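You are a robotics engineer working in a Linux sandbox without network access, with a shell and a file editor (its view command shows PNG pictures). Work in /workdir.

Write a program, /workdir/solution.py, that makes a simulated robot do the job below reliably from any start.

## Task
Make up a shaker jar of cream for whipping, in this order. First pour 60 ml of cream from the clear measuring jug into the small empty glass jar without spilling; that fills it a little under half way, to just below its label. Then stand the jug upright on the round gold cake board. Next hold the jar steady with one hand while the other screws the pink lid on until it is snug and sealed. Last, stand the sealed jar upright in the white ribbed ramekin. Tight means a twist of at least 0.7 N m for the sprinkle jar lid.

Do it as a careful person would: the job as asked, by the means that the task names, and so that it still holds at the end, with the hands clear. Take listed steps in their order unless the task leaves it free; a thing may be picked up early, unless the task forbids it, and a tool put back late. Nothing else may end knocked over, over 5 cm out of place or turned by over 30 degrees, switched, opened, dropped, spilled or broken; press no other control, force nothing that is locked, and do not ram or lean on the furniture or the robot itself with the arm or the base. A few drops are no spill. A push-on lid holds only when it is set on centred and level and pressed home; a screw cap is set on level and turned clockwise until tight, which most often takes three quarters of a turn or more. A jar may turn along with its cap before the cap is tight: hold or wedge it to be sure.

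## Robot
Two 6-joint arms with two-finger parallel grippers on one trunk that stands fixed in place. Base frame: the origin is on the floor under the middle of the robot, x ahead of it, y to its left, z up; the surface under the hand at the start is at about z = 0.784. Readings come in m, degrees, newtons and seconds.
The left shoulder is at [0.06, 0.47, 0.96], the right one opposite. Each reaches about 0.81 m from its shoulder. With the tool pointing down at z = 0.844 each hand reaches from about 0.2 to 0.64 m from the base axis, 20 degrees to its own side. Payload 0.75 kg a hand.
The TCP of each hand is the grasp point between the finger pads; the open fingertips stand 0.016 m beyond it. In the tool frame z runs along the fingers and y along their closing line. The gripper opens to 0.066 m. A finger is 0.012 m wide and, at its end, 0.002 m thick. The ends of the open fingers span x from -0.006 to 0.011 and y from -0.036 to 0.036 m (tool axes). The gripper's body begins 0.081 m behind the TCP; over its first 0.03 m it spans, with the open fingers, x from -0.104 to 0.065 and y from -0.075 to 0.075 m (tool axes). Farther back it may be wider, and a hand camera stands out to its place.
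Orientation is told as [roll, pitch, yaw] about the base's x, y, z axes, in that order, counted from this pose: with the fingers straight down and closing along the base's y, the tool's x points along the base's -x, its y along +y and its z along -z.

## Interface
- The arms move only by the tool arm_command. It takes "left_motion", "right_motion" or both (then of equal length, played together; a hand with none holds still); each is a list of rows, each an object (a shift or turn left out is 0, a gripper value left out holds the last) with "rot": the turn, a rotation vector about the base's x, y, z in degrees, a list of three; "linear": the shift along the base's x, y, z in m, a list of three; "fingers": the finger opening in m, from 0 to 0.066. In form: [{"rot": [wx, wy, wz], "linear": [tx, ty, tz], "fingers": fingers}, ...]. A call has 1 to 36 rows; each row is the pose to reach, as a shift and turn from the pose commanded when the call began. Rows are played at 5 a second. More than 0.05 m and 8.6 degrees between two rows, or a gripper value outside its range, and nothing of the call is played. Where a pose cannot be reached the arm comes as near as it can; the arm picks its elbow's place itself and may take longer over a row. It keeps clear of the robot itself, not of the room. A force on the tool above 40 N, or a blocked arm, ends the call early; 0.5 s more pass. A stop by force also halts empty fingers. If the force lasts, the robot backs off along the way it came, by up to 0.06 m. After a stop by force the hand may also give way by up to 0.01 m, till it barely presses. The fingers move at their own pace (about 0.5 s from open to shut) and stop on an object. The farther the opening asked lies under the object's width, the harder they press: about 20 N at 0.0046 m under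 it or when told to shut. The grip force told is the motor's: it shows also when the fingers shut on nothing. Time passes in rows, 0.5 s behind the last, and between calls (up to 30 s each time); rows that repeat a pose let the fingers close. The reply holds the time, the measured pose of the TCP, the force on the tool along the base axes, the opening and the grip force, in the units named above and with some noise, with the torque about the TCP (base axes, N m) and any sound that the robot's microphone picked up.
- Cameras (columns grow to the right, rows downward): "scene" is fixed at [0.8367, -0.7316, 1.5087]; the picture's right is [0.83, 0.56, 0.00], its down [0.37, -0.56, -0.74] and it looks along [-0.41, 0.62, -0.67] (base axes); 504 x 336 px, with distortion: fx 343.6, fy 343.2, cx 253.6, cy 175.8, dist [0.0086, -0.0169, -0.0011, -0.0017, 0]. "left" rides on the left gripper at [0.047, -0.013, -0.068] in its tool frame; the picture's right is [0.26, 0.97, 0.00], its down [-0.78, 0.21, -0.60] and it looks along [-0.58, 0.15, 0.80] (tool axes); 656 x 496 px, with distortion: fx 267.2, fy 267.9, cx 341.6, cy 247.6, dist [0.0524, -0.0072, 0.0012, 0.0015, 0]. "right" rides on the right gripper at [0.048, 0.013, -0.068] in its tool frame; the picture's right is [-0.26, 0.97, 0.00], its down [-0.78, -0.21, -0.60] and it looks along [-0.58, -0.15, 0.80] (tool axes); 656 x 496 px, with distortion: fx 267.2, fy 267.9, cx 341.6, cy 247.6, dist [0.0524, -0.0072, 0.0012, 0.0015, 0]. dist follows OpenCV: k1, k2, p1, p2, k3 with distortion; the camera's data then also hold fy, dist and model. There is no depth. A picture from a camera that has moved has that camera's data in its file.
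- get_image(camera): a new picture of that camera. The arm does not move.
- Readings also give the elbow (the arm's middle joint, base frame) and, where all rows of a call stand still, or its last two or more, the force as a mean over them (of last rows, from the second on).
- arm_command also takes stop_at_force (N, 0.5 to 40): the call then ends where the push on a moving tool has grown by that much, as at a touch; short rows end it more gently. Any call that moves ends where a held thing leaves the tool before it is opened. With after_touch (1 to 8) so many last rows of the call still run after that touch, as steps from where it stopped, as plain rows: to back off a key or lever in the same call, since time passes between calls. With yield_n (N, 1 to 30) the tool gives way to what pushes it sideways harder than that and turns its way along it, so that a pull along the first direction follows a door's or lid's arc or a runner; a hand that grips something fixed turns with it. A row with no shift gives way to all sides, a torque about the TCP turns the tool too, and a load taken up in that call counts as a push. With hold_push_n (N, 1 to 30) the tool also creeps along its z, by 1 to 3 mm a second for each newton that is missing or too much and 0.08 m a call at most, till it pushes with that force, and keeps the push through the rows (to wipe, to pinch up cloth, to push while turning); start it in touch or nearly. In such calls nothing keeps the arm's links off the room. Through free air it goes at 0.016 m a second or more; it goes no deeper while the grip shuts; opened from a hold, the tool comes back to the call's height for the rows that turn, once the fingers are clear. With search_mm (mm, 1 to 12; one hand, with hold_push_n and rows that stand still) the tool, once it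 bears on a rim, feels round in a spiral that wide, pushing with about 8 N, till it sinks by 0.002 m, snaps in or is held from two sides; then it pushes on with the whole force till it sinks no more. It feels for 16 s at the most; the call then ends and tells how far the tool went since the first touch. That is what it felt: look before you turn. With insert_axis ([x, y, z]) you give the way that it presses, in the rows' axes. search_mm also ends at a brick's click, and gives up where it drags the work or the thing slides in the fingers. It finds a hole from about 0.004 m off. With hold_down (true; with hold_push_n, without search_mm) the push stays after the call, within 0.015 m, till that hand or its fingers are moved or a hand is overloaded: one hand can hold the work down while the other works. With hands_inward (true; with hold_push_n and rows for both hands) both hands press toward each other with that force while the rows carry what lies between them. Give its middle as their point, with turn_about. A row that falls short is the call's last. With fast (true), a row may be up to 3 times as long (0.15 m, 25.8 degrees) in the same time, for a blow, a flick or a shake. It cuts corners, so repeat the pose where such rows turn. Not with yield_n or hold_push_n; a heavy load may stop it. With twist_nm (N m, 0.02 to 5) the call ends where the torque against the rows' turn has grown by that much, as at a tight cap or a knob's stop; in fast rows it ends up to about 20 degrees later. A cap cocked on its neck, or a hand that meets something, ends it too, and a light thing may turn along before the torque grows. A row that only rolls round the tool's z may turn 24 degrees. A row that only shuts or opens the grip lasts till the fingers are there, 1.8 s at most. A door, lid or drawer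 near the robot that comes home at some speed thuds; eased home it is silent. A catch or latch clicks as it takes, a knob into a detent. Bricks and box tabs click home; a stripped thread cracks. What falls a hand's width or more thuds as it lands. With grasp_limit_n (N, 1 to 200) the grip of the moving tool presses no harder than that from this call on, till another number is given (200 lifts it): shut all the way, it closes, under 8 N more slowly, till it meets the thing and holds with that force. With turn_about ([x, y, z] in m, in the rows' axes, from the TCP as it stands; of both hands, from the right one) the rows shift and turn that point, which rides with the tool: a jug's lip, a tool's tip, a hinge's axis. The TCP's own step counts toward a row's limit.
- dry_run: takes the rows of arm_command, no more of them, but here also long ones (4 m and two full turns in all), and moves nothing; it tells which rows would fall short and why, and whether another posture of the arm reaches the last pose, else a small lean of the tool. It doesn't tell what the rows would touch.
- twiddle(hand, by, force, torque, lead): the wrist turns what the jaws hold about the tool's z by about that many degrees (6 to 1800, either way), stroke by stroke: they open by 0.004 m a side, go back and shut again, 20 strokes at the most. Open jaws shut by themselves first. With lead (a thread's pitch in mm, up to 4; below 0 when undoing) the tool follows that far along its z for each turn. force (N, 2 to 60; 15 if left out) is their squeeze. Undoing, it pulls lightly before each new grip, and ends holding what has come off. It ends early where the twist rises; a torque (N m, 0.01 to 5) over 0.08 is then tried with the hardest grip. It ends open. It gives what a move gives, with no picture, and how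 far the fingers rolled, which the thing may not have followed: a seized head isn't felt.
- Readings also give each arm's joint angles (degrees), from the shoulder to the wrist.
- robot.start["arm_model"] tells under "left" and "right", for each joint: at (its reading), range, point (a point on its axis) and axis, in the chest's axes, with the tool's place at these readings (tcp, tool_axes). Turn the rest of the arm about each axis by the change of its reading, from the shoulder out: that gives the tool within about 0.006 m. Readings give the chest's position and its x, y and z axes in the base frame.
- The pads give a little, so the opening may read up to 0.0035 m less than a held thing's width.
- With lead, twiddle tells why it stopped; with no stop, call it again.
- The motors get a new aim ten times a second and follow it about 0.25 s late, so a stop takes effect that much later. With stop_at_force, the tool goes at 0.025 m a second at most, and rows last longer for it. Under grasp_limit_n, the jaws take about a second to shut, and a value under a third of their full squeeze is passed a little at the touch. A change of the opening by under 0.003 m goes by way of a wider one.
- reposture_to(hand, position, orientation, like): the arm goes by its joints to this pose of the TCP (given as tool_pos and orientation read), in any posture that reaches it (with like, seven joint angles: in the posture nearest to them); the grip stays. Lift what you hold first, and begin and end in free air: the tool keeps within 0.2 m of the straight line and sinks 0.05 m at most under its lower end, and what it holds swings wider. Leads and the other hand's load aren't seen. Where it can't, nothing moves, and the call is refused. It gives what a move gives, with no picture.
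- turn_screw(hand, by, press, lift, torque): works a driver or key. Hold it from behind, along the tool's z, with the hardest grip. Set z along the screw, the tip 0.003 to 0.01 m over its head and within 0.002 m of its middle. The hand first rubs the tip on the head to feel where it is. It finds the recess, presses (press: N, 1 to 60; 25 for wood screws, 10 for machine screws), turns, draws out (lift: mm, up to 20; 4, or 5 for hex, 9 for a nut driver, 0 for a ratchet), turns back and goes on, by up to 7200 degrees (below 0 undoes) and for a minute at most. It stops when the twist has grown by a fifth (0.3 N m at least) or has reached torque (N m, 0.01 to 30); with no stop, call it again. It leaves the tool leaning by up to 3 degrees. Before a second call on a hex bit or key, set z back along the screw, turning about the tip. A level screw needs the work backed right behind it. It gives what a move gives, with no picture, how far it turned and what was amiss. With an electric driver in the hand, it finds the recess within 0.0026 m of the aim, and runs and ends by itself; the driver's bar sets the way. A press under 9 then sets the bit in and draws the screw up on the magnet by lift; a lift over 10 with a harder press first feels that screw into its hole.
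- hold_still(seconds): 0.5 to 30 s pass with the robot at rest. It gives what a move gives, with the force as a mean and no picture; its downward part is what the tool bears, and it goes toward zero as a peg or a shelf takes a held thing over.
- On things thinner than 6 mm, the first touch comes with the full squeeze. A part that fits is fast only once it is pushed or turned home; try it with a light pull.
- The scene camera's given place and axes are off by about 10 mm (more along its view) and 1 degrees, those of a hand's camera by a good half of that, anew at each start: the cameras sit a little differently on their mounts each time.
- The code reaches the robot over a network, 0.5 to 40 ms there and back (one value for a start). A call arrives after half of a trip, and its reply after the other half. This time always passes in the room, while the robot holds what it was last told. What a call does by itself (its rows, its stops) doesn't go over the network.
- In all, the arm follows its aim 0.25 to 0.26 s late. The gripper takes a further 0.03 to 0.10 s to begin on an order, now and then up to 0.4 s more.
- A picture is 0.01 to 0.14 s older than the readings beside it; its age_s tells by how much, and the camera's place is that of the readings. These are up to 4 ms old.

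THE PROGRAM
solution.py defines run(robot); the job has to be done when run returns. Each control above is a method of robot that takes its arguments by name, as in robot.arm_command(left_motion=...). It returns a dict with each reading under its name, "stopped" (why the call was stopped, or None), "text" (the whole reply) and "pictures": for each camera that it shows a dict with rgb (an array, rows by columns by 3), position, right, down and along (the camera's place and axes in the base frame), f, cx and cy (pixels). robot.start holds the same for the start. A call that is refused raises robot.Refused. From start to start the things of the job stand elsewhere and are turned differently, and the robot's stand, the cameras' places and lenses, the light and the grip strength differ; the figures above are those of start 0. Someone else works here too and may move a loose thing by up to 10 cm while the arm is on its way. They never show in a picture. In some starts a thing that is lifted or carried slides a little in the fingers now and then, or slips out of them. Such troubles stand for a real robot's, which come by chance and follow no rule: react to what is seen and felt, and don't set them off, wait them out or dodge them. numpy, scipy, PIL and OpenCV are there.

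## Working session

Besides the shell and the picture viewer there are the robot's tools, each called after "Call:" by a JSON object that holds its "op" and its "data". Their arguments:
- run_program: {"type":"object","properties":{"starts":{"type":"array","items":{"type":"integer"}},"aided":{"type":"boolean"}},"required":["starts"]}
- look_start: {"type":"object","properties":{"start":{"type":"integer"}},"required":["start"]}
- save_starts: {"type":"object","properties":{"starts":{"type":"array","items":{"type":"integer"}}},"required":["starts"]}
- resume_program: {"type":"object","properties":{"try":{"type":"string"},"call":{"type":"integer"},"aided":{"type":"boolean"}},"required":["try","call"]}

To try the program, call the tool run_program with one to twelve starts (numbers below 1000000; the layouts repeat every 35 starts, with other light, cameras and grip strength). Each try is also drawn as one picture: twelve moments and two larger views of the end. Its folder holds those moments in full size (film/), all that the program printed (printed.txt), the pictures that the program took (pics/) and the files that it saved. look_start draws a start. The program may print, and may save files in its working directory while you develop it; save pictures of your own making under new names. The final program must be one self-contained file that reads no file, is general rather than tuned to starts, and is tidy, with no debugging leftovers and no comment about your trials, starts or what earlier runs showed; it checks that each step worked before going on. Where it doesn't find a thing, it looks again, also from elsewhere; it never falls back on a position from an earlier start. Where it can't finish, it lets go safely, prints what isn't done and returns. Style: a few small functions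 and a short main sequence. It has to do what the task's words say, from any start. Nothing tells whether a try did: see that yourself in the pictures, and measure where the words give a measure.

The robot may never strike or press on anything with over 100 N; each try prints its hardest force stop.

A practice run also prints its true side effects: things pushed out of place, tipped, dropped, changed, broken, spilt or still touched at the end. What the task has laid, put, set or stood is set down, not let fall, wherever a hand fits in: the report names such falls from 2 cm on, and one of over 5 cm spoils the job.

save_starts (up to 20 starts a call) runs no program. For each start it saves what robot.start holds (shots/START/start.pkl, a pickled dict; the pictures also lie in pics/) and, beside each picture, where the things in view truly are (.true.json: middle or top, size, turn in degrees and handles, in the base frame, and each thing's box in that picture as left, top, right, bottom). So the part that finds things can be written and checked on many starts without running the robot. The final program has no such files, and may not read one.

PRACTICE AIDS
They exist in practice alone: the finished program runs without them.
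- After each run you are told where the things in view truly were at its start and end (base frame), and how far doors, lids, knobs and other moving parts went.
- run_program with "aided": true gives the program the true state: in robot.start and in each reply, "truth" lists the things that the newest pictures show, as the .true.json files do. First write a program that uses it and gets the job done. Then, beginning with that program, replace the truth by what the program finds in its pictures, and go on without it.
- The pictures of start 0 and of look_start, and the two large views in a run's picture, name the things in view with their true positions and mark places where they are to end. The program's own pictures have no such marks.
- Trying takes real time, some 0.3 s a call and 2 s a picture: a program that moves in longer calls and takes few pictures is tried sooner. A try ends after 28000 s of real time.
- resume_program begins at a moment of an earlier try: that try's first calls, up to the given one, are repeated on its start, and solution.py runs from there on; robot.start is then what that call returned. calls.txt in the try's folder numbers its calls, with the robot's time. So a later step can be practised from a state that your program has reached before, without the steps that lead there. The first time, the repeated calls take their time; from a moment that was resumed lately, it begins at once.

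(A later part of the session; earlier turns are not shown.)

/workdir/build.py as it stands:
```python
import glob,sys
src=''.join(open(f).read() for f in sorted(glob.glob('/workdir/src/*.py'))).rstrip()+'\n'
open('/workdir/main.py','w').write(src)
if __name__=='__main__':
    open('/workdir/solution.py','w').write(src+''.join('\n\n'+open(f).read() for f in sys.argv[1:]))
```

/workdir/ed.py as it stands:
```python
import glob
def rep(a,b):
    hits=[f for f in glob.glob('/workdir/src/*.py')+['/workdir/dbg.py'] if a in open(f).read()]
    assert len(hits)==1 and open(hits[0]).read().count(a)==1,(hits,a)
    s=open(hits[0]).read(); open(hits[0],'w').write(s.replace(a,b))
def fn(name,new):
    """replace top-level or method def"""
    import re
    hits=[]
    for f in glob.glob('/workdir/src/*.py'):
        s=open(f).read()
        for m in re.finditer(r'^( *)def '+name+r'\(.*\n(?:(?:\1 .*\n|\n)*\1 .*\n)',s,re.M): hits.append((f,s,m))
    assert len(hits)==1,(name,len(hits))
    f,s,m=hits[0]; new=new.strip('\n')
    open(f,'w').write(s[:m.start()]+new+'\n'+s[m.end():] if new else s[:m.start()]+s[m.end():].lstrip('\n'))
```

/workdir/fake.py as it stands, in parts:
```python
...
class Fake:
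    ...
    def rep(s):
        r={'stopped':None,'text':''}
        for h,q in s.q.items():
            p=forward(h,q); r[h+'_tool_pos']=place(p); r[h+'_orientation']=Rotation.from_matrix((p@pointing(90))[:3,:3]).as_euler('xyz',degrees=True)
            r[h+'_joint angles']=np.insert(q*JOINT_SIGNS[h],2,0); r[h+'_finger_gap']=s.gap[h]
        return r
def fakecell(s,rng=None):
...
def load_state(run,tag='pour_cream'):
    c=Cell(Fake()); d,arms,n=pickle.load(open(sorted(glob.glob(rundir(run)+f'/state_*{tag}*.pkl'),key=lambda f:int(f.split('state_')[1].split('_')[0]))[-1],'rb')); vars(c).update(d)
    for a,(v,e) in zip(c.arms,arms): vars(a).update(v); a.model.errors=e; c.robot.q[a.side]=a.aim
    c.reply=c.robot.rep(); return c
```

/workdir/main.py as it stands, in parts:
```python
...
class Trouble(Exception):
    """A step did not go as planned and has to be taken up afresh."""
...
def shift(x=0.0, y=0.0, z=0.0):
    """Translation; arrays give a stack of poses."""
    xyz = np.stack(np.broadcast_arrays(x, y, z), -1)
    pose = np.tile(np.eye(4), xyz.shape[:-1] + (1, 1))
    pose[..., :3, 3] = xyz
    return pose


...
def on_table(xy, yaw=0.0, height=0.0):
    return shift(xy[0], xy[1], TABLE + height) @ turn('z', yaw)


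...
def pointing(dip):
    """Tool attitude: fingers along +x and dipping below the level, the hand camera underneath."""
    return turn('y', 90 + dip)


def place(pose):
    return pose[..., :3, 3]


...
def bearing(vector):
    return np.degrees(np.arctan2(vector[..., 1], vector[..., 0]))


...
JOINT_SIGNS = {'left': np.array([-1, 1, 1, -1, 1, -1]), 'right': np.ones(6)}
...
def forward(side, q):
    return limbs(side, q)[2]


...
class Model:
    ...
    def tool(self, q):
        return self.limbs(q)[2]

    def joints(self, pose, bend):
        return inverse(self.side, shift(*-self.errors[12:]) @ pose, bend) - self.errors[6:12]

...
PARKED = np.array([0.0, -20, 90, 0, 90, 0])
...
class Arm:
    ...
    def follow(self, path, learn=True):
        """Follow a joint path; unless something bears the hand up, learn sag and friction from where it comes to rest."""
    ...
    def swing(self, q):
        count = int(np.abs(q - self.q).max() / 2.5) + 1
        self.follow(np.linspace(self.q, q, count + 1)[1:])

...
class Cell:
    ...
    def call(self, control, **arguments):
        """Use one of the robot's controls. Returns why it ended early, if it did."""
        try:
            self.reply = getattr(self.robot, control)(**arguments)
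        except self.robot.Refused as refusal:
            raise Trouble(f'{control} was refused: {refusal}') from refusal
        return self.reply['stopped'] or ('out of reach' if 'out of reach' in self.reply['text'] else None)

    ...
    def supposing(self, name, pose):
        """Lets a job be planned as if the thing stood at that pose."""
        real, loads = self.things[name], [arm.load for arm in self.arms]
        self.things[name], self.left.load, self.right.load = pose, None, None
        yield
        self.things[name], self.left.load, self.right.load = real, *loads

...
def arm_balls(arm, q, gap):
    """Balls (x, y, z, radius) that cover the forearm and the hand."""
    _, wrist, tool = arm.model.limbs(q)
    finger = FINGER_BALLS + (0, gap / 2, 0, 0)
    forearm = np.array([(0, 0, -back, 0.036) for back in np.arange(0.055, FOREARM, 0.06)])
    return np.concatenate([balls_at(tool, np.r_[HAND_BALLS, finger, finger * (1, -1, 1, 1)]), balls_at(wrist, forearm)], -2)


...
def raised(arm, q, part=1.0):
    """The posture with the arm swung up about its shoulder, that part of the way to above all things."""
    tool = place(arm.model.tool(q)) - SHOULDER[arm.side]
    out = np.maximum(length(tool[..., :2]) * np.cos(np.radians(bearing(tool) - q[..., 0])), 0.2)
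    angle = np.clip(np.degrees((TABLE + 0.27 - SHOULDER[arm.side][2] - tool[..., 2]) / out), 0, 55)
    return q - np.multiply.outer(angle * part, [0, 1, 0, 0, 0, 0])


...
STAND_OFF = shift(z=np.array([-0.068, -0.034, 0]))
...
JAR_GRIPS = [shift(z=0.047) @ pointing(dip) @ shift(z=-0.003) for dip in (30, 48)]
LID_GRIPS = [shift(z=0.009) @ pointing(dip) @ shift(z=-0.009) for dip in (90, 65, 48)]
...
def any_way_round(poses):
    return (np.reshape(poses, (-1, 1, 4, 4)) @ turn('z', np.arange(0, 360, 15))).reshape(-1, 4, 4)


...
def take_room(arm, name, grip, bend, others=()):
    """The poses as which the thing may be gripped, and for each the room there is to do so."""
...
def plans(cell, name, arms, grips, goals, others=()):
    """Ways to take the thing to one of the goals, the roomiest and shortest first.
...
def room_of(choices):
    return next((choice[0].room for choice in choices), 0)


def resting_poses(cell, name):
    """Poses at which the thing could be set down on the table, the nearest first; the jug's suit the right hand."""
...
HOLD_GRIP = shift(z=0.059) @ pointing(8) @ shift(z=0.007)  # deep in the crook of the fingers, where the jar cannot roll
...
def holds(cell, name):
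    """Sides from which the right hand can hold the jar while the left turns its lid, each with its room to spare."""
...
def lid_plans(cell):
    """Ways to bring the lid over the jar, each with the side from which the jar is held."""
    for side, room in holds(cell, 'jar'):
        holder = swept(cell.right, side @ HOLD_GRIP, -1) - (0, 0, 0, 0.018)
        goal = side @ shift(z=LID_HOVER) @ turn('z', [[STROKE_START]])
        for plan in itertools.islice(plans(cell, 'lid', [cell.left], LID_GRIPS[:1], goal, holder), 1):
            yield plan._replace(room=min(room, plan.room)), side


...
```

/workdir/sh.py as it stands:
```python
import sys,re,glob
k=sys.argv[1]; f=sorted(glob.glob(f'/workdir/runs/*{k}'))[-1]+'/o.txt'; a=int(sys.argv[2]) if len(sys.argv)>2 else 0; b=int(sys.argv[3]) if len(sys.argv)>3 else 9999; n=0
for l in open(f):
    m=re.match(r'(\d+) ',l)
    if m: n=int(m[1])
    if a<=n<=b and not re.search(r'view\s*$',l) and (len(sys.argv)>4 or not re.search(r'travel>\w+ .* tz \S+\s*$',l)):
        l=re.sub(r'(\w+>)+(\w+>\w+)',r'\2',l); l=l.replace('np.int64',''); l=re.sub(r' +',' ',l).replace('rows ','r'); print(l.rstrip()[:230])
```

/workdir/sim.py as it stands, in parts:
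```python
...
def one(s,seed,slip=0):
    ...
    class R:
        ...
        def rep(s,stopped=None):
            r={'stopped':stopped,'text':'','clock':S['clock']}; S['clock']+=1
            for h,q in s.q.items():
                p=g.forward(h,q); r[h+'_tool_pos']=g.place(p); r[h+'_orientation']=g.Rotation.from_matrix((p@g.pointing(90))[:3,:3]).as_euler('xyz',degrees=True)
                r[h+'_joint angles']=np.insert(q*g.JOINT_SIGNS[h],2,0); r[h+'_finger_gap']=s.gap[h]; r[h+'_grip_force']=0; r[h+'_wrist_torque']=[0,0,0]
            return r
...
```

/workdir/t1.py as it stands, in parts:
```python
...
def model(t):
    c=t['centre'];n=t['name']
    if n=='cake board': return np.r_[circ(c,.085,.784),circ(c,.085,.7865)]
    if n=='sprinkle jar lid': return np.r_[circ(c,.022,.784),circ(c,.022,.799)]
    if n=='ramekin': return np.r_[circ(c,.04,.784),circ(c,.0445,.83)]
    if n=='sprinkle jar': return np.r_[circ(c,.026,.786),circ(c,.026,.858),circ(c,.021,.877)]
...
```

```bash
cd /workdir; for s in 34 27; do grep " X \|TROUB\|END" runs/023_start$s/o.txt | cut -c1-220; done
```

```text
TROUBLE no way to put the lid on @ set_lid_on>best
TROUBLE no way to put the lid on @ set_lid_on>best
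TROUBLE no way to put the lid on @ set_lid_on>best
END 83 real 285s {'jug': (0.365, -0.117, 0.856, 169.0, 0), 'jar': (0.394, 0.028, 0.83, -94.0, 0), 'board': (0.625, -0.228, 0.785, 171.0, 0), 'ramekin': (0.562, 0.16, 0.807, 10.0, 0), 'lid': (0.4, 0.139, 0.791, -90.0, 0),
TROUBLE reposture_to was refused: it found no way there; nothing moved @ set_lid_on>grasp>travel>jump
TROUBLE reposture_to was refused: it found no way there; nothing moved @ set_lid_on>grasp>travel>jump>jump
TROUBLE reposture_to was refused: it found no way there; nothing moved @ set_lid_on>grasp>travel>jump>jump>jump
TROUBLE reposture_to was refused: it found no way there; nothing moved @ set_lid_on>grasp>travel>jump
TROUBLE reposture_to was refused: it found no way there; nothing moved @ set_lid_on>grasp>travel>jump>jump
TROUBLE reposture_to was refused: it found no way there; nothing moved @ set_lid_on>grasp>travel>jump>jump>jump
TROUBLE reposture_to was refused: it found no way there; nothing moved @ set_lid_on>grasp>travel>jump
TROUBLE reposture_to was refused: it found no way there; nothing moved @ set_lid_on>grasp>travel>jump>jump
TROUBLE reposture_to was refused: it found no way there; nothing moved @ set_lid_on>grasp>travel>jump>jump>jump
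END 115 real 316s {'jug': (0.4, -0.224, 0.856, -24.0, 0), 'jar': (0.322, 0.076, 0.83, 126.0, 0), 'board': (0.695, -0.175, 0.785, -143.0, 0), 'ramekin': (0.604, 0.156, 0.807, -170.0, 0), 'lid': (0.438, 0.1, 0.791, -90.0, 
```

```bash
cd /workdir && python sh.py 023_start27 22 32 all | cut -c1-200 | grep -v FIT; sed -n 26,34p runs/023_start27/calls.txt | cut -c1-330; grep -h "TROUBLE reposture" runs/01[789]*/o.txt | sort | uniq -c
```

```text
22 27.9 r travel>jump r0 p [ 368.1 -462.7 392.8] q6 0 gap 65.9 0N tz -0.04
 STOCK ~board(700.0,-170.1,0.0 y0.0 t0.0) ~ramekin(605.3,161.0,23.0 y0.0 t0.0) ~jug(405.4,-220.7,72.5 y-23.0 t0.0) ~jar(324.8,80.0,46.5 y0.0 t0.0) ~lid(441.0,103.9,7.5 y0.0 t0.0)
 TRUE jug(400,-224,72 y-24 t0) jar(322,76,46 y126 t0) board(695,-175,1 y-143 t0) ramekin(604,156,23 y-170 t0) lid(438,100,7 y-90 t0)
23 29.2 r grasp>set_fingers r2 p [ 368. -462.9 393.2] q6 0 gap 65.9 0N tz -0.02
24 31.1 l travel>jump r0 p [362.4 136.7 272.8] q6 -61 gap 65.9 0N tz 0.22
25 33.5 l travel>swing r9 p [371.7 128.9 170.9] q6 -61 gap 65.9 0N tz 0.09 cup(718,0,22 y-90 t0)
TROUBLE reposture_to was refused: it found no way there; nothing moved @ travel>jump
27 35.4 r jump>jump r0 p [ 522.1 -294. 342.9] q6 3 gap 65.9 0N tz -0.06
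TROUBLE reposture_to was refused: it found no way there; nothing moved @ jump>jump
29 37.1 r jump>jump r0 p [462. -71.6 308. ] q6 5 gap 65.9 0N tz -0.20
TROUBLE reposture_to was refused: it found no way there; nothing moved @ jump>jump
31 40.1 r travel>jump r0 p [ 370.7 -463.3 390.9] q6 0 gap 65.9 0N tz 0.01
32 42.4 l travel>swing r9 p [365.7 133.6 267.7] q6 -61 gap 65.9 0N tz -0.25
26 35.4 s reposture_to
27 37.1 s reposture_to
28 40.1 s reposture_to
29 42.4 s arm_command
30 44.1 s reposture_to
31 45.9 s reposture_to
32 46.9 s hold_still
33 46.9 s get_image
34 48.6 s reposture_to
      1 TROUBLE reposture_to was refused: it found no way there; nothing moved @ look_around>tour>travel>jump
      1 TROUBLE reposture_to was refused: it found no way there; nothing moved @ pour_cream>arrange>make_room>transfer>pick_up>grasp>watch>travel>jump
      2 TROUBLE reposture_to was refused: it found no way there; nothing moved @ pour_cream>pick_up>grasp>travel>jump
      2 TROUBLE reposture_to was refused: it found no way there; nothing moved @ pour_cream>pick_up>grasp>travel>jump>jump
      3 TROUBLE reposture_to was refused: it found no way there; nothing moved @ screw_lid>set_lid_on>grasp>travel>jump
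      3 TROUBLE reposture_to was refused: it found no way there; nothing moved @ screw_lid>set_lid_on>grasp>travel>jump>jump
      1 TROUBLE reposture_to was refused: it found no way there; nothing moved @ screw_lid>set_lid_on>grasp>travel>jump>jump>jump
```

```bash
cd /workdir && cat > t14.py <<'E'
from fake import *
c=load_state('023_start27','look_around'); F=pickle.load(open('runs/023_start27/follow.pkl','rb')); ql=[f for f in F if f['n']==25][0]['q']
c.robot.q={h:PARKED.copy() for h in c.robot.q}; c.reply=c.robot.rep()
plan,side=next(lid_plans(c)); print(bearing(side[:2,0]),plan.room)
q=raised(c.right,c.right.model.joints(side@HOLD_GRIP@STAND_OFF[0],-1)); print(q,place(c.right.model.tool(q)),ql)
A,B=arm_balls(c.right,q,.066),arm_balls(c.left,ql,.066); D=cdist(A[:,:3],B[:,:3])-A[:,3:]-B[:,3]; i,j=np.unravel_index(D.argmin(),D.shape); print(D.min(),i,j,A[i],B[j])
c=load_state('023_start34','look_around'); c.robot.q={h:PARKED.copy() for h in c.robot.q}; c.reply=c.robot.rep()
print([(round(float(bearing(s[:2,0]))),round(float(r),4)) for s,r in holds(c,'jar')]); print(take_room(c.left,'lid',LID_GRIPS[0],1)[1]); print(room_of(lid_plans(c)))
E
python t14.py; grep -h -B3 -A3 "TROUBLE reposture" runs/01[789]*/o.txt | sed -E 's/(\w+>)+(\w+>\w+)/\2/; s/ +/ /g' | grep -v "FIT\|STOCK\|TRUE" | cut -c1-120 | head -60
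```

```text
75.0 0.02
[ 57.399  17.857 117.32  -23.135 -58.97    7.751] [0.31  0.023 1.056] [-27.503  31.15   79.986 -53.076  91.275 -60.906]
0.11499297987377295 17 1 [0.345 0.023 1.06  0.007] [0.402 0.146 1.044 0.014]
[]
[-0.002 -0.007 -0.006  0.002  0.01   0.006  0.002  0.002  0.002 -1.     0.01   0.007 -0.002 -0.007 -0.006  0.002  0.013  0.008  0.006  0.005  0.005  0.008  0.016  0.007]
0
72 79.3 r grasp>set_fingers rows 2 p [ 366.9 -480.7 394.3] q6 0 gap 34.1 0N tz -0.04 
73 81.2 l travel>jump rows 0 p [350.4 -12.8 272.1] q6 17 gap 66.0 0N tz 0.05 
74 83.3 l travel>swing rows 8 p [356.3 -24.4 157.6] q6 17 gap 66.0 0N tz -0.02 
TROUBLE reposture_to was refused: it found no way there; nothing moved @ travel>jump
76 85.4 r jump>jump rows 0 p [ 506.2 -390.6 339.3] q6 2 gap 34.1 0N tz -0.14 
TROUBLE reposture_to was refused: it found no way there; nothing moved @ jump>jump
78 87.3 r jump>jump rows 0 p [ 429.2 -214.4 297. ] q6 3 gap 34.1 0N tz -0.12 
79 88.8 r jump>jump rows 0 p [ 274. -163.8 284.2] q6 2 gap 34.1 0N tz -0.28 
80 92.3 r travel>swing rows 15 p [ 280. -159.1 99.9] q6 3 gap 34.1 0N tz 0.02 
--
 PLAN jar left +1 ['JAR0'] [308.3 74.6]->[308.3 74.6] turn 5 h18 r20
185 262.5 l grasp>set_fingers rows 2 p [359.5 472.9 389.9] q6 0 gap 66.1 0N tz 0.00 jug(417,31,148 y-20 t55) 
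186 264.1 r travel>swing rows 5 p [444.4 30.8 266.2] q6 -25 gap 4.5 31N tz 0.13 ~jug(418.6,33.7,187.5 y-25.8 t55.3) jug(
TROUBLE reposture_to was refused: it found no way there; nothing moved @ travel>jump
188 265.8 r jump>jump rows 0 p [312.2 68.4 228.4] q6 -61 gap 4.3 31N tz 0.22 ~jug(342.4,6.6,182.1 y105.5 t111.7) jug(340
189 267.2 r jump>jump rows 0 p [249.1 32. 266.9] q6 -87 gap 4.3 31N tz 0.23 ~jug(295.4,-35.8,278.6 y121.0 t142.7) jug(29
190 269.3 r travel>swing rows 8 p [249.2 41.1 179.8] q6 -87 gap 4.3 31N tz -0.11 ~jug(296.0,-23.3,202.9 y120.7 t138.3) j
--
217 284.4 r grasp>set_fingers rows 2 p [ 368.5 -462.6 395.3] q6 -0 gap 65.9 0N tz 0.04 
218 286.3 l travel>jump rows 0 p [360.9 136.1 277.4] q6 -60 gap 65.9 0N tz -0.03 
219 288.6 l travel>swing rows 9 p [373.3 127.1 170.1] q6 -61 gap 65.9 0N tz -0.06 
TROUBLE reposture_to was refused: it found no way there; nothing moved @ travel>jump
221 290.5 r jump>jump rows 0 p [ 512.9 -297.4 347.1] q6 3 gap 65.9 0N tz -0.05 
TROUBLE reposture_to was refused: it found no way there; nothing moved @ jump>jump
223 292.2 r jump>jump rows 0 p [454.1 -81. 313.3] q6 6 gap 65.9 0N tz -0.14 
224 293.6 r jump>jump rows 0 p [307.6 13.4 286. ] q6 9 gap 65.9 0N tz -0.19 
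225 296.8 r travel>swing rows 13 p [305.7 14.4 65.6] q6 9 gap 65.9 0N tz -0.08 
--
432 592.3 r grasp>set_fingers rows 2 p [ 364.9 -461.6 394.1] q6 -0 gap 65.9 0N tz -0.06 
433 594.2 l travel>jump rows 0 p [359.4 138.1 276.8] q6 -61 gap 65.9 0N tz 0.16 
434 596.5 l travel>swing rows 9 p [371.7 130.4 171.8] q6 -61 gap 65.9 0N tz 0.16 
TROUBLE reposture_to was refused: it found no way there; nothing moved @ travel>jump
436 598.4 r jump>jump rows 0 p [ 479.6 -244.6 344.8] q6 -2 gap 65.9 0N tz 0.01 
TROUBLE reposture_to was refused: it found no way there; nothing moved @ jump>jump
438 600.1 r jump>jump rows 0 p [406.2 -50.2 312.6] q6 -3 gap 65.9 0N tz 0.01 
TROUBLE reposture_to was refused: it found no way there; nothing moved @ jump>jump
440 603.0 r travel>jump rows 0 p [ 365.6 -460.7 393.2] q6 -0 gap 65.9 0N tz 0.07 
441 605.3 l travel>swing rows 9 p [361.5 135.7 275.2] q6 -61 gap 65.9 0N tz 0.07 
442 607.1 l travel>jump rows 0 p [365.9 475.2 392. ] q6 -0 gap 65.9 0N tz 0.00 
--
463 635.2 r grasp>set_fingers rows 2 p [ 365.4 -462. 397.3] q6 0 gap 65.9 0N tz -0.03 
464 637.1 l travel>jump rows 0 p [360. 136.3 273.5] q6 -61 gap 65.9 0N tz 0.04 
465 639.4 l travel>swing rows 9 p [371. 128.2 169.9] q6 -61 gap 65.9 0N tz 0.03 
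TROUBLE reposture_to was refused: it found no way there; nothing moved @ travel>jump
467 641.2 r jump>jump rows 0 p [ 507.3 -298.9 349.2] q6 3 gap 65.9 0N tz -0.06 
TROUBLE reposture_to was refused: it found no way there; nothing moved @ jump>jump
469 643.0 r jump>jump rows 0 p [448.9 -84.9 316.9] q6 5 gap 65.9 0N tz -0.12 
470 644.4 r jump>jump rows 0 p [305.4 10.8 288.4] q6 8 gap 65.9 0N tz -0.17 
471 647.5 r travel>swing rows 13 p [305.1 13.7 77.4] q6 8 gap 65.9 0N tz -0.06 
--
72 79.2 r grasp>set_fingers rows 2 p [ 366.2 -480.2 393.9] q6 0 gap 34.1 0N tz 0.00 
73 81.1 l travel>jump rows 0 p [350.3 -12.1 272.2] q6 17 gap 66.0 0N tz 0.04 
74 83.2 l travel>swing rows 8 p [357.5 -24.6 158.2] q6 18 gap 66.0 0N tz -0.02 
TROUBLE reposture_to was refused: it found no way there; nothing moved @ travel>jump
76 85.2 r jump>jump rows 0 p [ 504.4 -389.6 340.2] q6 2 gap 34.1 0N tz -0.14 
TROUBLE reposture_to was refused: it found no way there; nothing moved @ jump>jump
78 87.1 r jump>jump rows 0 p [ 428.4 -214.3 297.6] q6 3 gap 34.1 0N tz -0.16 
79 88.6 r jump>jump rows 0 p [ 273.4 -164.5 283.9] q6 3 gap 34.1 0N tz -0.23 
80 92.1 r travel>swing rows 15 p [ 279.8 -158.7 99.2] q6 3 gap 34.1 0N tz 0.08 
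--
```

```bash
cd /workdir && cat > e1.py <<'E'
from ed import *
fn('jump','''
    def jump(self, q, splits=3):
        """Go to q by the joints, through free air. If that is refused, get the wrist over in shorter legs and use rows."""
        pose = forward(self.side, q + self.sag)
        angles = Rotation.from_matrix((pose @ pointing(90))[:3, :3]).as_euler('xyz', degrees=True)
        like = np.insert(q * JOINT_SIGNS[self.side], 2, 0)
        try:
            stopped = self.cell.call('reposture_to', hand=self.side, position=place(pose).tolist(),
                                     orientation=angles.tolist(), like=like.tolist())
        except Trouble:
            if np.sign(q[4]) == self.bend or not splits:
                return self.swing(q)
            self.jump(max(np.linspace(self.q, q, 6)[2:4], key=lambda between: abs(between[4])), splits - 1)
            return self.jump(q, splits - 1)
        self.aim, self.command = q, q + self.sag
        if stopped or np.abs(self.q - q).max() > 15:
            self.aim = self.command = self.q
            raise Trouble(stopped or f'the {self.side} arm took another posture')
''')
rep("- (0, 0, 0, 0.018)","- (0, 0, 0, 0.024)")
E
python e1.py; python build.py dbg.py exp.py; for s in 0 2; do python sim.py $s "range(35)" v > tmp/s$s.txt; grep -v "^ok" tmp/s$s.txt | cut -c1-140,390-; done; cut -d' ' -f3,6 tmp/s0.txt | tr '\n' ';'
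```

```text
BAD 0 1506 16s jug,jar,jug,jug,lid  the lid does not get tight. the lid does not get tight. the lid does not get tight. the lid does not get, 'ramekin': [0.61, 0.19], 'jug': [0.68, -0.23], 'shaker': [0.42, 0.05]}
BAD 1 1483 14s jug,lid,jug,jug,lid  the lid does not get tight. the lid does not get tight. the lid does not get tight. the lid does not get, 'ramekin': [0.55, 0.0], 'jug': [0.63, -0.19], 'shaker': [0.33, 0.04]}
BAD 2 1490 14s jug,jar,jug,jug,lid  the lid does not get tight. the lid does not get tight. the lid does not get tight. the lid does not get, 'ramekin': [0.41, 0.12], 'jug': [0.46, -0.16], 'shaker': [0.3, 0.05]}
BAD 3 1484 14s jug,jar,jug,jug,lid  the lid does not get tight. the lid does not get tight. the lid does not get tight. the lid does not get, 'ramekin': [0.53, 0.01], 'jug': [0.69, -0.14], 'shaker': [0.3, 0.02]}
BAD 4 1435 13s jug,jug,jug,lid  the lid does not get tight. the lid does not get tight. the lid does not get tight. the lid does not get tigamekin': [0.43, 0.0], 'jug': [0.52, -0.31], 'shaker': [0.32, -0.03]}
BAD 5 1452 14s jug,jug,jug,lid  the lid does not get tight. the lid does not get tight. the lid does not get tight. the lid does not get tigamekin': [0.62, 0.22], 'jug': [0.61, -0.18], 'shaker': [0.41, 0.04]}
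BAD 6 1382 12s jug,jug,lid  the lid does not get tight. the lid does not get tight. the lid does not get tight. the lid does not get tight. in': [0.56, 0.1], 'jug': [0.52, -0.13], 'shaker': [0.34, 0.07]}
BAD 7 1432 14s jug,jug,jug,lid  the lid does not get tight. the lid does not get tight. the lid does not get tight. the lid does not get tigmekin': [0.38, 0.0], 'jug': [0.55, -0.2], 'shaker': [0.28, 0.02]}
BAD 8 1484 14s jug,jar,jug,jug,lid  the lid does not get tight. the lid does not get tight. the lid does not get tight. the lid does not get 'ramekin': [0.47, 0.07], 'jug': [0.5, -0.11], 'shaker': [0.3, 0.02]}
BAD 9 1537 15s jug,lid,jar,jug,jug,lid  the lid does not get tight. the lid does not get tight. the lid does not get tight. the lid does not37], 'ramekin': [0.57, 0.04], 'jug': [0.61, -0.37], 'shaker': [0.3, -0.01]}
BAD 10 1535 15s jug,lid,jar,jug,jug,lid  the lid does not get tight. the lid does not get tight. the lid does not get tight. the lid does no0.28], 'ramekin': [0.52, -0.05], 'jug': [0.68, -0.28], 'shaker': [0.3, -0.01]}
BAD 11 1380 13s jug,jug,lid  the lid does not get tight. the lid does not get tight. the lid does not get tight. the lid does not get tight.n': [0.59, 0.2], 'jug': [0.6, -0.1], 'shaker': [0.31, 0.07]}
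BAD 12 1539 22s jug,lid,jug,jug,jar,lid  the lid does not get tight. the lid does not get tight. the lid does not get tight. the lid does no0.34], 'ramekin': [0.56, 0.02], 'jug': [0.57, -0.34], 'shaker': [0.3, 0.14]}
BAD 13 1483 14s jug,jar,jug,jug,lid  the lid does not get tight. the lid does not get tight. the lid does not get tight. the lid does not ge, 'ramekin': [0.61, 0.16], 'jug': [0.6, -0.23], 'shaker': [0.3, -0.01]}
BAD 14 1483 15s jug,jar,jug,jug,lid  the lid does not get tight. the lid does not get tight. the lid does not get tight. the lid does not ge], 'ramekin': [0.64, 0.16], 'jug': [0.64, -0.11], 'shaker': [0.3, 0.17]}
BAD 15 1484 14s jug,jar,jug,jug,lid  the lid does not get tight. the lid does not get tight. the lid does not get tight. the lid does not ge], 'ramekin': [0.55, -0.04], 'jug': [0.62, -0.33], 'shaker': [0.3, -0.01]}
BAD 16 1435 13s jar,jug,jug,lid  the lid does not get tight. the lid does not get tight. the lid does not get tight. the lid does not get tiramekin': [0.61, 0.11], 'jug': [0.65, -0.23], 'shaker': [0.36, 0.02]}
BAD 17 1382 12s jug,jug,lid  the lid does not get tight. the lid does not get tight. the lid does not get tight. the lid does not get tight.n': [0.6, 0.02], 'jug': [0.7, -0.3], 'shaker': [0.36, 0.09]}
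BAD 18 1435 15s jar,jug,jug,lid  the lid does not get tight. the lid does not get tight. the lid does not get tight. the lid does not get tiramekin': [0.64, 0.1], 'jug': [0.64, -0.13], 'shaker': [0.36, -0.01]}
BAD 19 1432 12s jug,jug,jug,lid  the lid does not get tight. the lid does not get tight. the lid does not get tight. the lid does not get tiamekin': [0.43, 0.06], 'jug': [0.61, -0.21], 'shaker': [0.29, 0.06]}
BAD 20 1431 13s jug,jug,jug,lid  the lid does not get tight. the lid does not get tight. the lid does not get tight. the lid does not get tiramekin': [0.54, -0.04], 'jug': [0.54, -0.24], 'shaker': [0.3, -0.03]}
BAD 21 1481 14s jug,jar,jug,jug,lid  the lid does not get tight. the lid does not get tight. the lid does not get tight. the lid does not ge], 'ramekin': [0.56, 0.05], 'jug': [0.67, -0.32], 'shaker': [0.3, -0.01]}
BAD 22 720 10s jug,jug,lid  the lid does not get tight. no free way for the left arm. no free way for the left arm. no free way for the leftin': [0.49, -0.02], 'jug': [0.58, -0.25], 'shaker': [0.28, -0.06]}
BAD 23 1487 14s jug,jar,jug,jug,lid  the lid does not get tight. the lid does not get tight. the lid does not get tight. the lid does not ge], 'ramekin': [0.61, 0.19], 'jug': [0.67, -0.11], 'shaker': [0.39, 0.05]}
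BAD 24 1558 13s jug,lid,jar,jug,jug,lid  the lid does not get tight. the lid does not get tight. the lid does not get tight. the lid does no0.28], 'ramekin': [0.62, -0.05], 'jug': [0.71, -0.28], 'shaker': [0.42, 0.05]}
BAD 25 1484 17s jug,lid,jug,jug,lid  the lid does not get tight. the lid does not get tight. the lid does not get tight. the lid does not ge, 'ramekin': [0.55, 0.1], 'jug': [0.6, -0.21], 'shaker': [0.34, 0.16]}
BAD 26 1434 11s jug,jug,jug,lid  the lid does not get tight. the lid does not get tight. the lid does not get tight. the lid does not get tiramekin': [0.53, 0.11], 'jug': [0.47, -0.15], 'shaker': [0.37, 0.02]}
BAD 27 1385 11s jug,jug,lid  the lid does not get tight. the lid does not get tight. the lid does not get tight. the lid does not get tight.in': [0.6, 0.16], 'jug': [0.7, -0.18], 'shaker': [0.32, 0.08]}
BAD 28 1435 12s jar,jug,jug,lid  the lid does not get tight. the lid does not get tight. the lid does not get tight. the lid does not get tiamekin': [0.54, 0.03], 'jug': [0.67, -0.3], 'shaker': [0.3, -0.01]}
BAD 29 1436 11s lid,jug,jug,lid  the lid does not get tight. the lid does not get tight. the lid does not get tight. the lid does not get tiramekin': [0.6, -0.02], 'jug': [0.72, -0.26], 'shaker': [0.44, 0.11]}
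BAD 30 1382 11s jug,jug,lid  the lid does not get tight. the lid does not get tight. the lid does not get tight. the lid does not get tight.kin': [0.51, 0.1], 'jug': [0.64, -0.15], 'shaker': [0.37, 0.05]}
BAD 31 1484 12s jug,jar,jug,jug,lid  the lid does not get tight. the lid does not get tight. the lid does not get tight. the lid does not ge], 'ramekin': [0.48, 0.02], 'jug': [0.52, -0.23], 'shaker': [0.3, -0.04]}
BAD 32 1539 14s jug,lid,jar,jug,jug,lid  the lid does not get tight. the lid does not get tight. the lid does not get tight. the lid does no0.35], 'ramekin': [0.54, -0.1], 'jug': [0.62, -0.35], 'shaker': [0.3, -0.01]}
BAD 33 1434 12s jar,jug,jug,lid  the lid does not get tight. the lid does not get tight. the lid does not get tight. the lid does not get tiramekin': [0.49, 0.1], 'jug': [0.65, -0.26], 'shaker': [0.3, -0.01]}
BAD 34 1383 12s jug,jug,lid  the lid does not get tight. the lid does not get tight. the lid does not get tight. the lid does not get tight.kin': [0.56, 0.16], 'jug': [0.62, -0.23], 'shaker': [0.39, 0.03]}
0 of 35
BAD 0 1433 13s jug,jar,jug,jug,lid <board> the board is not where it was. the lid does not get tight. the lid does not get tight. the lid do-0.2], 'ramekin': [0.61, 0.19], 'jug': [0.7, -0.2], 'shaker': [0.42, 0.05]}
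BAD 1 1362 12s jug,lid,jug,lid <lid> the lid is not where it was. the lid does not get tight. the lid does not get tight. the lid does not g], 'ramekin': [0.55, 0.0], 'jug': [0.63, -0.19], 'shaker': [0.33, 0.04]}
BAD 2 1490 13s jug,jar,jug,jug,lid <lid> the lid does not get tight. the lid does not get tight. the lid does not get tight. the lid does no0.16], 'ramekin': [0.41, 0.12], 'jug': [0.46, -0.16], 'shaker': [0.3, 0.05]}
BAD 3 1413 13s jug,jar,jug,jug,lid <board> the board is not where it was. the lid does not get tight. the lid does not get tight. the lid do -0.23], 'ramekin': [0.53, 0.01], 'jug': [0.69, -0.23], 'shaker': [0.3, 0.02]}
BAD 4 1486 13s jug,jar,jug,jug,lid <jar> the lid does not get tight. the lid does not get tight. the lid does not get tight. the lid does no0.31], 'ramekin': [0.43, 0.0], 'jug': [0.52, -0.31], 'shaker': [0.3, -0.04]}
BAD 5 1452 12s jug,jug,jug,lid  the lid does not get tight. the lid does not get tight. the lid does not get tight. the lid does not get tigamekin': [0.62, 0.22], 'jug': [0.61, -0.18], 'shaker': [0.41, 0.04]}
BAD 6 1382 12s jug,jug,lid <lid> the lid does not get tight. the lid does not get tight. the lid does not get tight. the lid does not get tiramekin': [0.56, 0.1], 'jug': [0.52, -0.13], 'shaker': [0.34, 0.07]}
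BAD 7 480 18s jug,jug,jug <jar> the jar is not where it was. no way to put the lid on. no way to put the lid on. no way to put the lid on. nmekin': [0.38, 0.0], 'jug': [0.55, -0.2], 'jar': [0.26, -0.03], 'lid': [0.28, 0.1]}
BAD 8 1416 14s jug,jug,jar,jug,lid <jug> the jug is not where it was. the lid does not get tight. the lid does not get tight. the lid does n.11], 'ramekin': [0.47, 0.07], 'jug': [0.5, -0.11], 'shaker': [0.3, 0.02]}
BAD 9 1469 14s jug,jug,lid,jar,jug,lid <jug> the jug is not where it was. the lid does not get tight. the lid does not get tight. the lid do, -0.37], 'ramekin': [0.57, 0.04], 'jug': [0.6, -0.37], 'shaker': [0.3, -0.01]}
BAD 10 1463 13s jug,lid,jar,jug,jug,lid <board> the board is not where it was. the lid does not get tight. the lid does not get tight. the l0.65, -0.37], 'ramekin': [0.52, -0.05], 'jug': [0.65, -0.37], 'shaker': [0.3, -0.01]}
BAD 11 1312 13s jug,jug,lid <jug> the jug is not where it was. the lid does not get tight. the lid does not get tight. the lid does not get amekin': [0.59, 0.2], 'jug': [0.6, -0.1], 'shaker': [0.31, 0.07]}
BAD 12 1539 22s jug,lid,jug,jug,jar,lid  the lid does not get tight. the lid does not get tight. the lid does not get tight. the lid does no0.34], 'ramekin': [0.56, 0.02], 'jug': [0.57, -0.34], 'shaker': [0.3, 0.14]}
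BAD 13 1415 13s jug,jug,jar,jug,lid <jug> the jug is not where it was. the lid does not get tight. the lid does not get tight. the lid does 0.22], 'ramekin': [0.61, 0.16], 'jug': [0.6, -0.23], 'shaker': [0.3, -0.01]}
BAD 14 1483 15s jug,jar,jug,jug,lid <lid> the lid does not get tight. the lid does not get tight. the lid does not get tight. the lid does n-0.11], 'ramekin': [0.64, 0.16], 'jug': [0.64, -0.11], 'shaker': [0.3, 0.17]}
BAD 15 1413 14s jug,jar,jug,jug,lid <board> the board is not where it was. the lid does not get tight. the lid does not get tight. the lid d, -0.29], 'ramekin': [0.55, -0.04], 'jug': [0.58, -0.29], 'shaker': [0.3, -0.01]}
BAD 16 1367 13s jar,jar,jug,lid <jar> the jar is not where it was. the lid does not get tight. the lid does not get tight. the lid does not 3], 'ramekin': [0.61, 0.11], 'jug': [0.65, -0.23], 'shaker': [0.33, -0.01]}
BAD 17 1382 12s jug,jug,lid <ramekin> the lid does not get tight. the lid does not get tight. the lid does not get tight. the lid does not g, 'ramekin': [0.59, -0.01], 'jug': [0.7, -0.3], 'shaker': [0.36, 0.09]}
BAD 18 1371 17s jar,jar,jug,lid <jar> the jar is not where it was. the lid does not get tight. the lid does not get tight. the lid does not 3], 'ramekin': [0.64, 0.1], 'jug': [0.64, -0.13], 'shaker': [0.36, -0.01]}
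BAD 19 1369 13s jug,jug,jug,lid <jug> the jug is not where it was. the lid does not get tight. the lid does not get tight. the lid does not ], 'ramekin': [0.43, 0.06], 'jug': [0.61, -0.21], 'shaker': [0.29, 0.06]}
BAD 20 1431 14s jug,jug,jug,lid <board> the lid does not get tight. the lid does not get tight. the lid does not get tight. the lid does not.28], 'ramekin': [0.54, -0.04], 'jug': [0.53, -0.28], 'shaker': [0.3, -0.03]}
BAD 21 1408 13s jug,jar,jug,jug,lid <board> the board is not where it was. the lid does not get tight. the lid does not get tight. the lid d, -0.37], 'ramekin': [0.56, 0.05], 'jug': [0.67, -0.37], 'shaker': [0.3, -0.01]}
BAD 22 720 11s jug,jug,lid <ramekin> the lid does not get tight. no free way for the left arm. no free way for the left arm. no free way for], 'ramekin': [0.46, -0.04], 'jug': [0.58, -0.25], 'shaker': [0.28, -0.06]}
BAD 23 1424 13s jug,jug,jar,jug,lid <jug> the jug is not where it was. the lid does not get tight. the lid does not get tight. the lid does -0.11], 'ramekin': [0.61, 0.19], 'jug': [0.67, -0.11], 'shaker': [0.39, 0.05]}
BAD 24 1435 14s jug,lid,jar,jug,lid <lid> the lid is not where it was. the lid does not get tight. the lid does not get tight. the lid does -0.28], 'ramekin': [0.62, -0.05], 'jug': [0.71, -0.28], 'shaker': [0.42, 0.05]}
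BAD 25 1364 17s jug,lid,jug,lid <lid> the lid is not where it was. the lid does not get tight. the lid does not get tight. the lid does not ], 'ramekin': [0.55, 0.1], 'jug': [0.6, -0.21], 'shaker': [0.34, 0.16]}
BAD 26 1425 15s jug,jug,jug,jar,lid <jar> the jar is not where it was. the lid does not get tight. the lid does not get tight. the lid does -0.15], 'ramekin': [0.53, 0.11], 'jug': [0.47, -0.15], 'shaker': [0.3, -0.01]}
BAD 27 1317 13s jug,jug,lid <jug> the jug is not where it was. the lid does not get tight. the lid does not get tight. the lid does not get ramekin': [0.6, 0.16], 'jug': [0.7, -0.18], 'shaker': [0.32, 0.08]}
BAD 28 1367 15s jar,jar,jug,lid <jar> the jar is not where it was. the lid does not get tight. the lid does not get tight. the lid does not ], 'ramekin': [0.54, 0.03], 'jug': [0.67, -0.3], 'shaker': [0.3, -0.01]}
BAD 29 1436 14s lid,jug,jug,lid <ramekin> the lid does not get tight. the lid does not get tight. the lid does not get tight. the lid does n-0.26], 'ramekin': [0.67, -0.04], 'jug': [0.72, -0.26], 'shaker': [0.44, 0.11]}
BAD 30 1382 14s jug,jug,lid <ramekin> the lid does not get tight. the lid does not get tight. the lid does not get tight. the lid does not g5], 'ramekin': [0.54, 0.12], 'jug': [0.64, -0.15], 'shaker': [0.37, 0.05]}
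BAD 31 1486 15s jug,jar,jug,jug,lid <jar> the lid does not get tight. the lid does not get tight. the lid does not get tight. the lid does n-0.23], 'ramekin': [0.48, 0.02], 'jug': [0.52, -0.23], 'shaker': [0.3, -0.04]}
BAD 32 1539 16s jug,lid,jar,jug,jug,lid <jar> the lid does not get tight. the lid does not get tight. the lid does not get tight. the lid do62, -0.35], 'ramekin': [0.54, -0.1], 'jug': [0.62, -0.35], 'shaker': [0.3, -0.01]}
BAD 33 1434 13s jar,jug,jug,lid  the lid does not get tight. the lid does not get tight. the lid does not get tight. the lid does not get tiramekin': [0.49, 0.1], 'jug': [0.65, -0.26], 'shaker': [0.3, -0.01]}
BAD 34 1364 13s jug,jug,jar,lid <jar> the jar is not where it was. the lid does not get tight. the lid does not get tight. the lid does not 3], 'ramekin': [0.56, 0.16], 'jug': [0.62, -0.23], 'shaker': [0.39, 0.02]}
0 of 35
1506 ;1483 ;1490 ;1484 ;1435 ;1452 ;1382 ;1432 ;1484 ;1537 ;1535 ;1380 ;1539 ;1483 ;1483 ;1484 ;1435 ;1382 ;1435 ;1432 ;1431 ;1481 ;720 ;1487 ;1558 ;1484 ;1434 ;1385 ;1435 ;1436 ;1382 ;1484 ;1539 ;1434 ;1383 ;35;
```

```bash
cd /workdir && cp tmp/sim22/o.txt tmp/o22.txt; sed -i "s/r\[h+'_wrist_torque'\]=\[0,0,0\]/r[h+'_wrist_torque']=[0,0,float(S['turn']>240)]/" sim.py && cat > sims.sh <<'E'
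# usage: sims.sh seeds...
for s in "$@"; do SLIP=$((s%4==3)) python sim.py $s "range(35)" v > tmp/s$s.txt; grep "^BAD" tmp/s$s.txt | head -3 | sed -E 's/^(.{150}).*\{/\1 {/' | cut -c1-290; echo "seed $s: $(tail -1 tmp/s$s.txt)"; done
E
grep -m1 -B7 "TROUBLE no free" tmp/o22.txt | cut -c1-150; (bash sims.sh 0 1 2 3 4 5 > tmp/sims.txt 2>&1 &)
```

```text
   FIT shaker 0 [0. 0. 0.] ~shaker(282.0,-59.0,46.5 y0.0 t0.0)
318 318 r screw_lid>grasp>glide rows 6 p [275.1 -84.8  62.8] q6 3 gap 66.0 0N tz 0.00    
320 320 l screw_lid>grasp>view    
   FIT shaker 0 [0. 0. 0.] ~shaker(282.0,-59.0,46.5 y0.0 t0.0)
321 321 r screw_lid>grasp>glide rows 9 p [283.8 -52.3  58. ] q6 4 gap 66.0 0N tz 0.00    
322 322 r screw_lid>grasp>set_fingers rows 2 p [283.8 -52.3  58. ] q6 4 gap 50.0 0N tz 0.00    
323 323 l screw_lid>grasp>set_fingers rows 2 p [299.    4.3 187.6] q6 49 gap 66.0 0N tz 0.00    
TROUBLE no free way for the left arm @ screw_lid>grasp>travel
```

Call:
{"op": "run_program", "data": {"starts": [34,27], "aided": true}}

```text
start 34: the program ran to its end; ended at 107 s after 83 calls; force stops 0; side effects: none; picture: runs/024_start34/film.png
truly, at the start (base frame, m): measuring jug middle [0.365, -0.117, 0.856], turned 169.0 degrees; sprinkle jar middle [0.394, 0.028, 0.83], turned -94.0 degrees; cake board middle [0.625, -0.228, 0.785], turned 171.0 degrees; ramekin middle [0.562, 0.16, 0.807], turned 10.0 degrees; sprinkle jar lid middle [0.4, 0.139, 0.791], turned -90.0 degrees; bundled apron middle [0.368, 0.402, 0.844], turned -82.0 degrees; bundled apron middle [0.37, 0.415, 0.806], turned -90.0 degrees
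truly, at the end (base frame, m): measuring jug middle [0.365, -0.117, 0.856], turned 169.0 degrees; sprinkle jar middle [0.394, 0.028, 0.83], turned -94.0 degrees; cake board middle [0.625, -0.228, 0.785], turned 171.0 degrees; ramekin middle [0.562, 0.16, 0.807], turned 10.0 degrees; bundled apron middle [0.368, 0.402, 0.844], turned -82.0 degrees; bundled apron middle [0.37, 0.415, 0.806], turned -90.0 degrees
                                              ~~~~~~~~~^^^^^^^^^^
  File "solution.py", line 667, in spot
    return place(self.things[name])[:2]
                 ~~~~~~~~~~~^^^^^^
KeyError: 'shaker'

start 27: the program ran to its end; ended at 226 s after 158 calls; force stops 0; side effects: bead jar is still touched; bead jar/cap is still touched; picture: runs/024_start27/film.png
truly, at the start (base frame, m): measuring jug middle [0.4, -0.224, 0.856], turned -24.0 degrees; sprinkle jar middle [0.322, 0.076, 0.83], turned 126.0 degrees; cake board middle [0.695, -0.175, 0.785], turned -143.0 degrees; ramekin middle [0.604, 0.156, 0.807], turned -170.0 degrees; sprinkle jar lid middle [0.438, 0.1, 0.791], turned -90.0 degrees; bundled apron middle [0.368, 0.402, 0.844], turned -82.0 degrees; bundled apron middle [0.37, 0.415, 0.806], turned -90.0 degrees
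truly, at the end (base frame, m): measuring jug middle [0.4, -0.224, 0.856], turned -24.0 degrees; sprinkle jar middle [0.327, 0.074, 0.831], turned 125.0 degrees; cake board middle [0.695, -0.175, 0.785], turned -143.0 degrees; ramekin middle [0.604, 0.156, 0.807], turned -170.0 degrees; sprinkle jar lid middle [0.333, 0.072, 0.879], turned -7.0 degrees; bundled apron middle [0.368, 0.402, 0.844], turned -82.0 degrees; bundled apron middle [0.37, 0.415, 0.806], turned -90.0 degrees; candle cup middle [0.718, 0.0, 0.806], turned -90.0 degrees
]); arm.set_fingers(0.066); o += ['back', _lid()]
    ~~~~~~~~^^^^^^^^^^^^^^^^^^^^^^^^^^^^^^^^^^^^^
  File "solution.py", line 576, in play
    raise Trouble(stopped)
<run_path>.Trouble: out of reach
```

```bash
cd /workdir; for s in 34 27; do grep " X \|TROUB\|END" runs/024_start$s/o.txt | cut -c1-220; done; cat tmp/sims.txt
```

```text
TROUBLE no way to put the lid on @ set_lid_on>best
TROUBLE no way to put the lid on @ set_lid_on>best
TROUBLE no way to put the lid on @ set_lid_on>best
END 83 real 323s {'jug': (0.365, -0.117, 0.856, 169.0, 0), 'jar': (0.394, 0.028, 0.83, -94.0, 0), 'board': (0.625, -0.228, 0.785, 171.0, 0), 'ramekin': (0.562, 0.16, 0.807, 10.0, 0), 'lid': (0.4, 0.139, 0.791, -90.0, 0),
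TROUBLE reposture_to was refused: it found no way there; nothing moved @ set_lid_on>grasp>travel>jump
TROUBLE reposture_to was refused: it found no way there; nothing moved @ set_lid_on>grasp>travel>jump>jump
TROUBLE reposture_to was refused: it found no way there; nothing moved @ set_lid_on>grasp>travel>jump>jump>jump
   X set on(0,0,46 t0/0): rel 0 jar y125 t0 z46 depth 5 L -0.04 q6 -146 g42.9 R -0.13 g46.8 29N
   X regrip(0,0,46 t0/0): rel 0 jar y125 t0 z46 depth 5 L 0.0 q6 -146 g42.5 R 0.06 g46.8 29N
   X 0.003 0 up (0,-1,59 t0/0) over (0,-4,62 t0/0) down (1,-5,51 t11/0) free (1,-6,48 t29/0) grip (1,-5,49 t29/0) twist False (-2,-5,50 t29/0) back (1,-5,49 t28/0)
   X 0.003 90 up (1,-6,63 t27/0) over (-3,-5,66 t27/0) down (1,-6,48 t26/0) free (1,-6,48 t28/0) grip (1,-5,50 t28/0) twist False (-3,-5,50 t28/0) back (2,-5,49 t28/0)
   X 0.003 180 up (0,-2,64 t23/0) over (1,0,66 t23/0) down (0,0,46 t0/0) free (-1,0,46 t0/0) grip (0,0,46 t0/0) twist False (0,-1,45 t0/0) back (0,0,45 t0/0)
TROUBLE out of reach @ 
END 158 real 908s {'jug': (0.4, -0.224, 0.856, -24.0, 0), 'jar': (0.327, 0.074, 0.831, 125.0, 2), 'board': (0.695, -0.175, 0.785, -143.0, 0), 'ramekin': (0.604, 0.156, 0.807, -170.0, 0), 'lid': (0.333, 0.072, 0.879, -7.0
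seed 0: 35 of 35
seed 1: 35 of 35
BAD 7 480 20s jug,jug,jug <jar> the jar is not where it was. no way to put the lid on. no way to put the lid on. no way to put the lid on. no way to p {'board': [0.55, -0.2], 'ramekin': [0.38, 0.0], 'jug': [0.55, -0.2], 'jar': [0.26, -0.03], 'lid': [0.28, 0.1]}
seed 2: 34 of 35
seed 3: 35 of 35
seed 4: 35 of 35
seed 5: 35 of 35
```

```bash
cd /workdir && cat > t14.py <<'E'
from fake import *
def diag(c):
    n=0
    for pose in resting_poses(c,'jar'):
        with c.supposing('jar',pose): h=holds(c,'jar'); r=room_of(lid_plans(c)) if h else 0
        if h and n<6: n+=1; print(place(pose)[:2],len(h),round(h[0][1],3),round(r,3), r>.008 and next(plans(c,'jar',c.arms,JAR_GRIPS,any_way_round(pose)),None) is not None)
    for a in c.arms:
        print(a.side,[round(take_room(a,'jar',g,b)[1].max(),3).item() for b in(1,-1) for g in JAR_GRIPS+[shift(z=.06)@pointing(d) for d in (65,90)]])
c=load_state('024_start34','look_around'); c.robot.q={h:PARKED.copy() for h in c.robot.q}; c.reply=c.robot.rep(); print(len(c.free_spots),(c.clutter*1000).round()[:6]); diag(c)
c=fakecell(7); c.things['jug']=on_table((.554,-.195),-75); c.things['jar']=on_table((.262,-.0255)); diag(c)
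E
python t14.py
```

```text
609 [[683.  33.  28.  60.]
 [362. 260.  61. 100.]
 [439. 268.  34. 100.]
 [283. 283.  38.  60.]
 [472. 326.  44. 100.]
 [451. 369.  53. 100.]]
[0.45 0.05] 1 0.009 0 False
left [0.02, 0.02, 0.02, 0.019, 0.02, 0.02, 0.02, -1.0]
right [0.018, 0.019, 0.01, -1.0, 0.018, 0.019, 0.01, -1.0]
left [0.017, 0.018, 0.02, 0.02, 0.017, 0.018, 0.02, -1.0]
right [0.02, 0.02, 0.02, 0.02, 0.02, 0.02, 0.02, -1.0]
```

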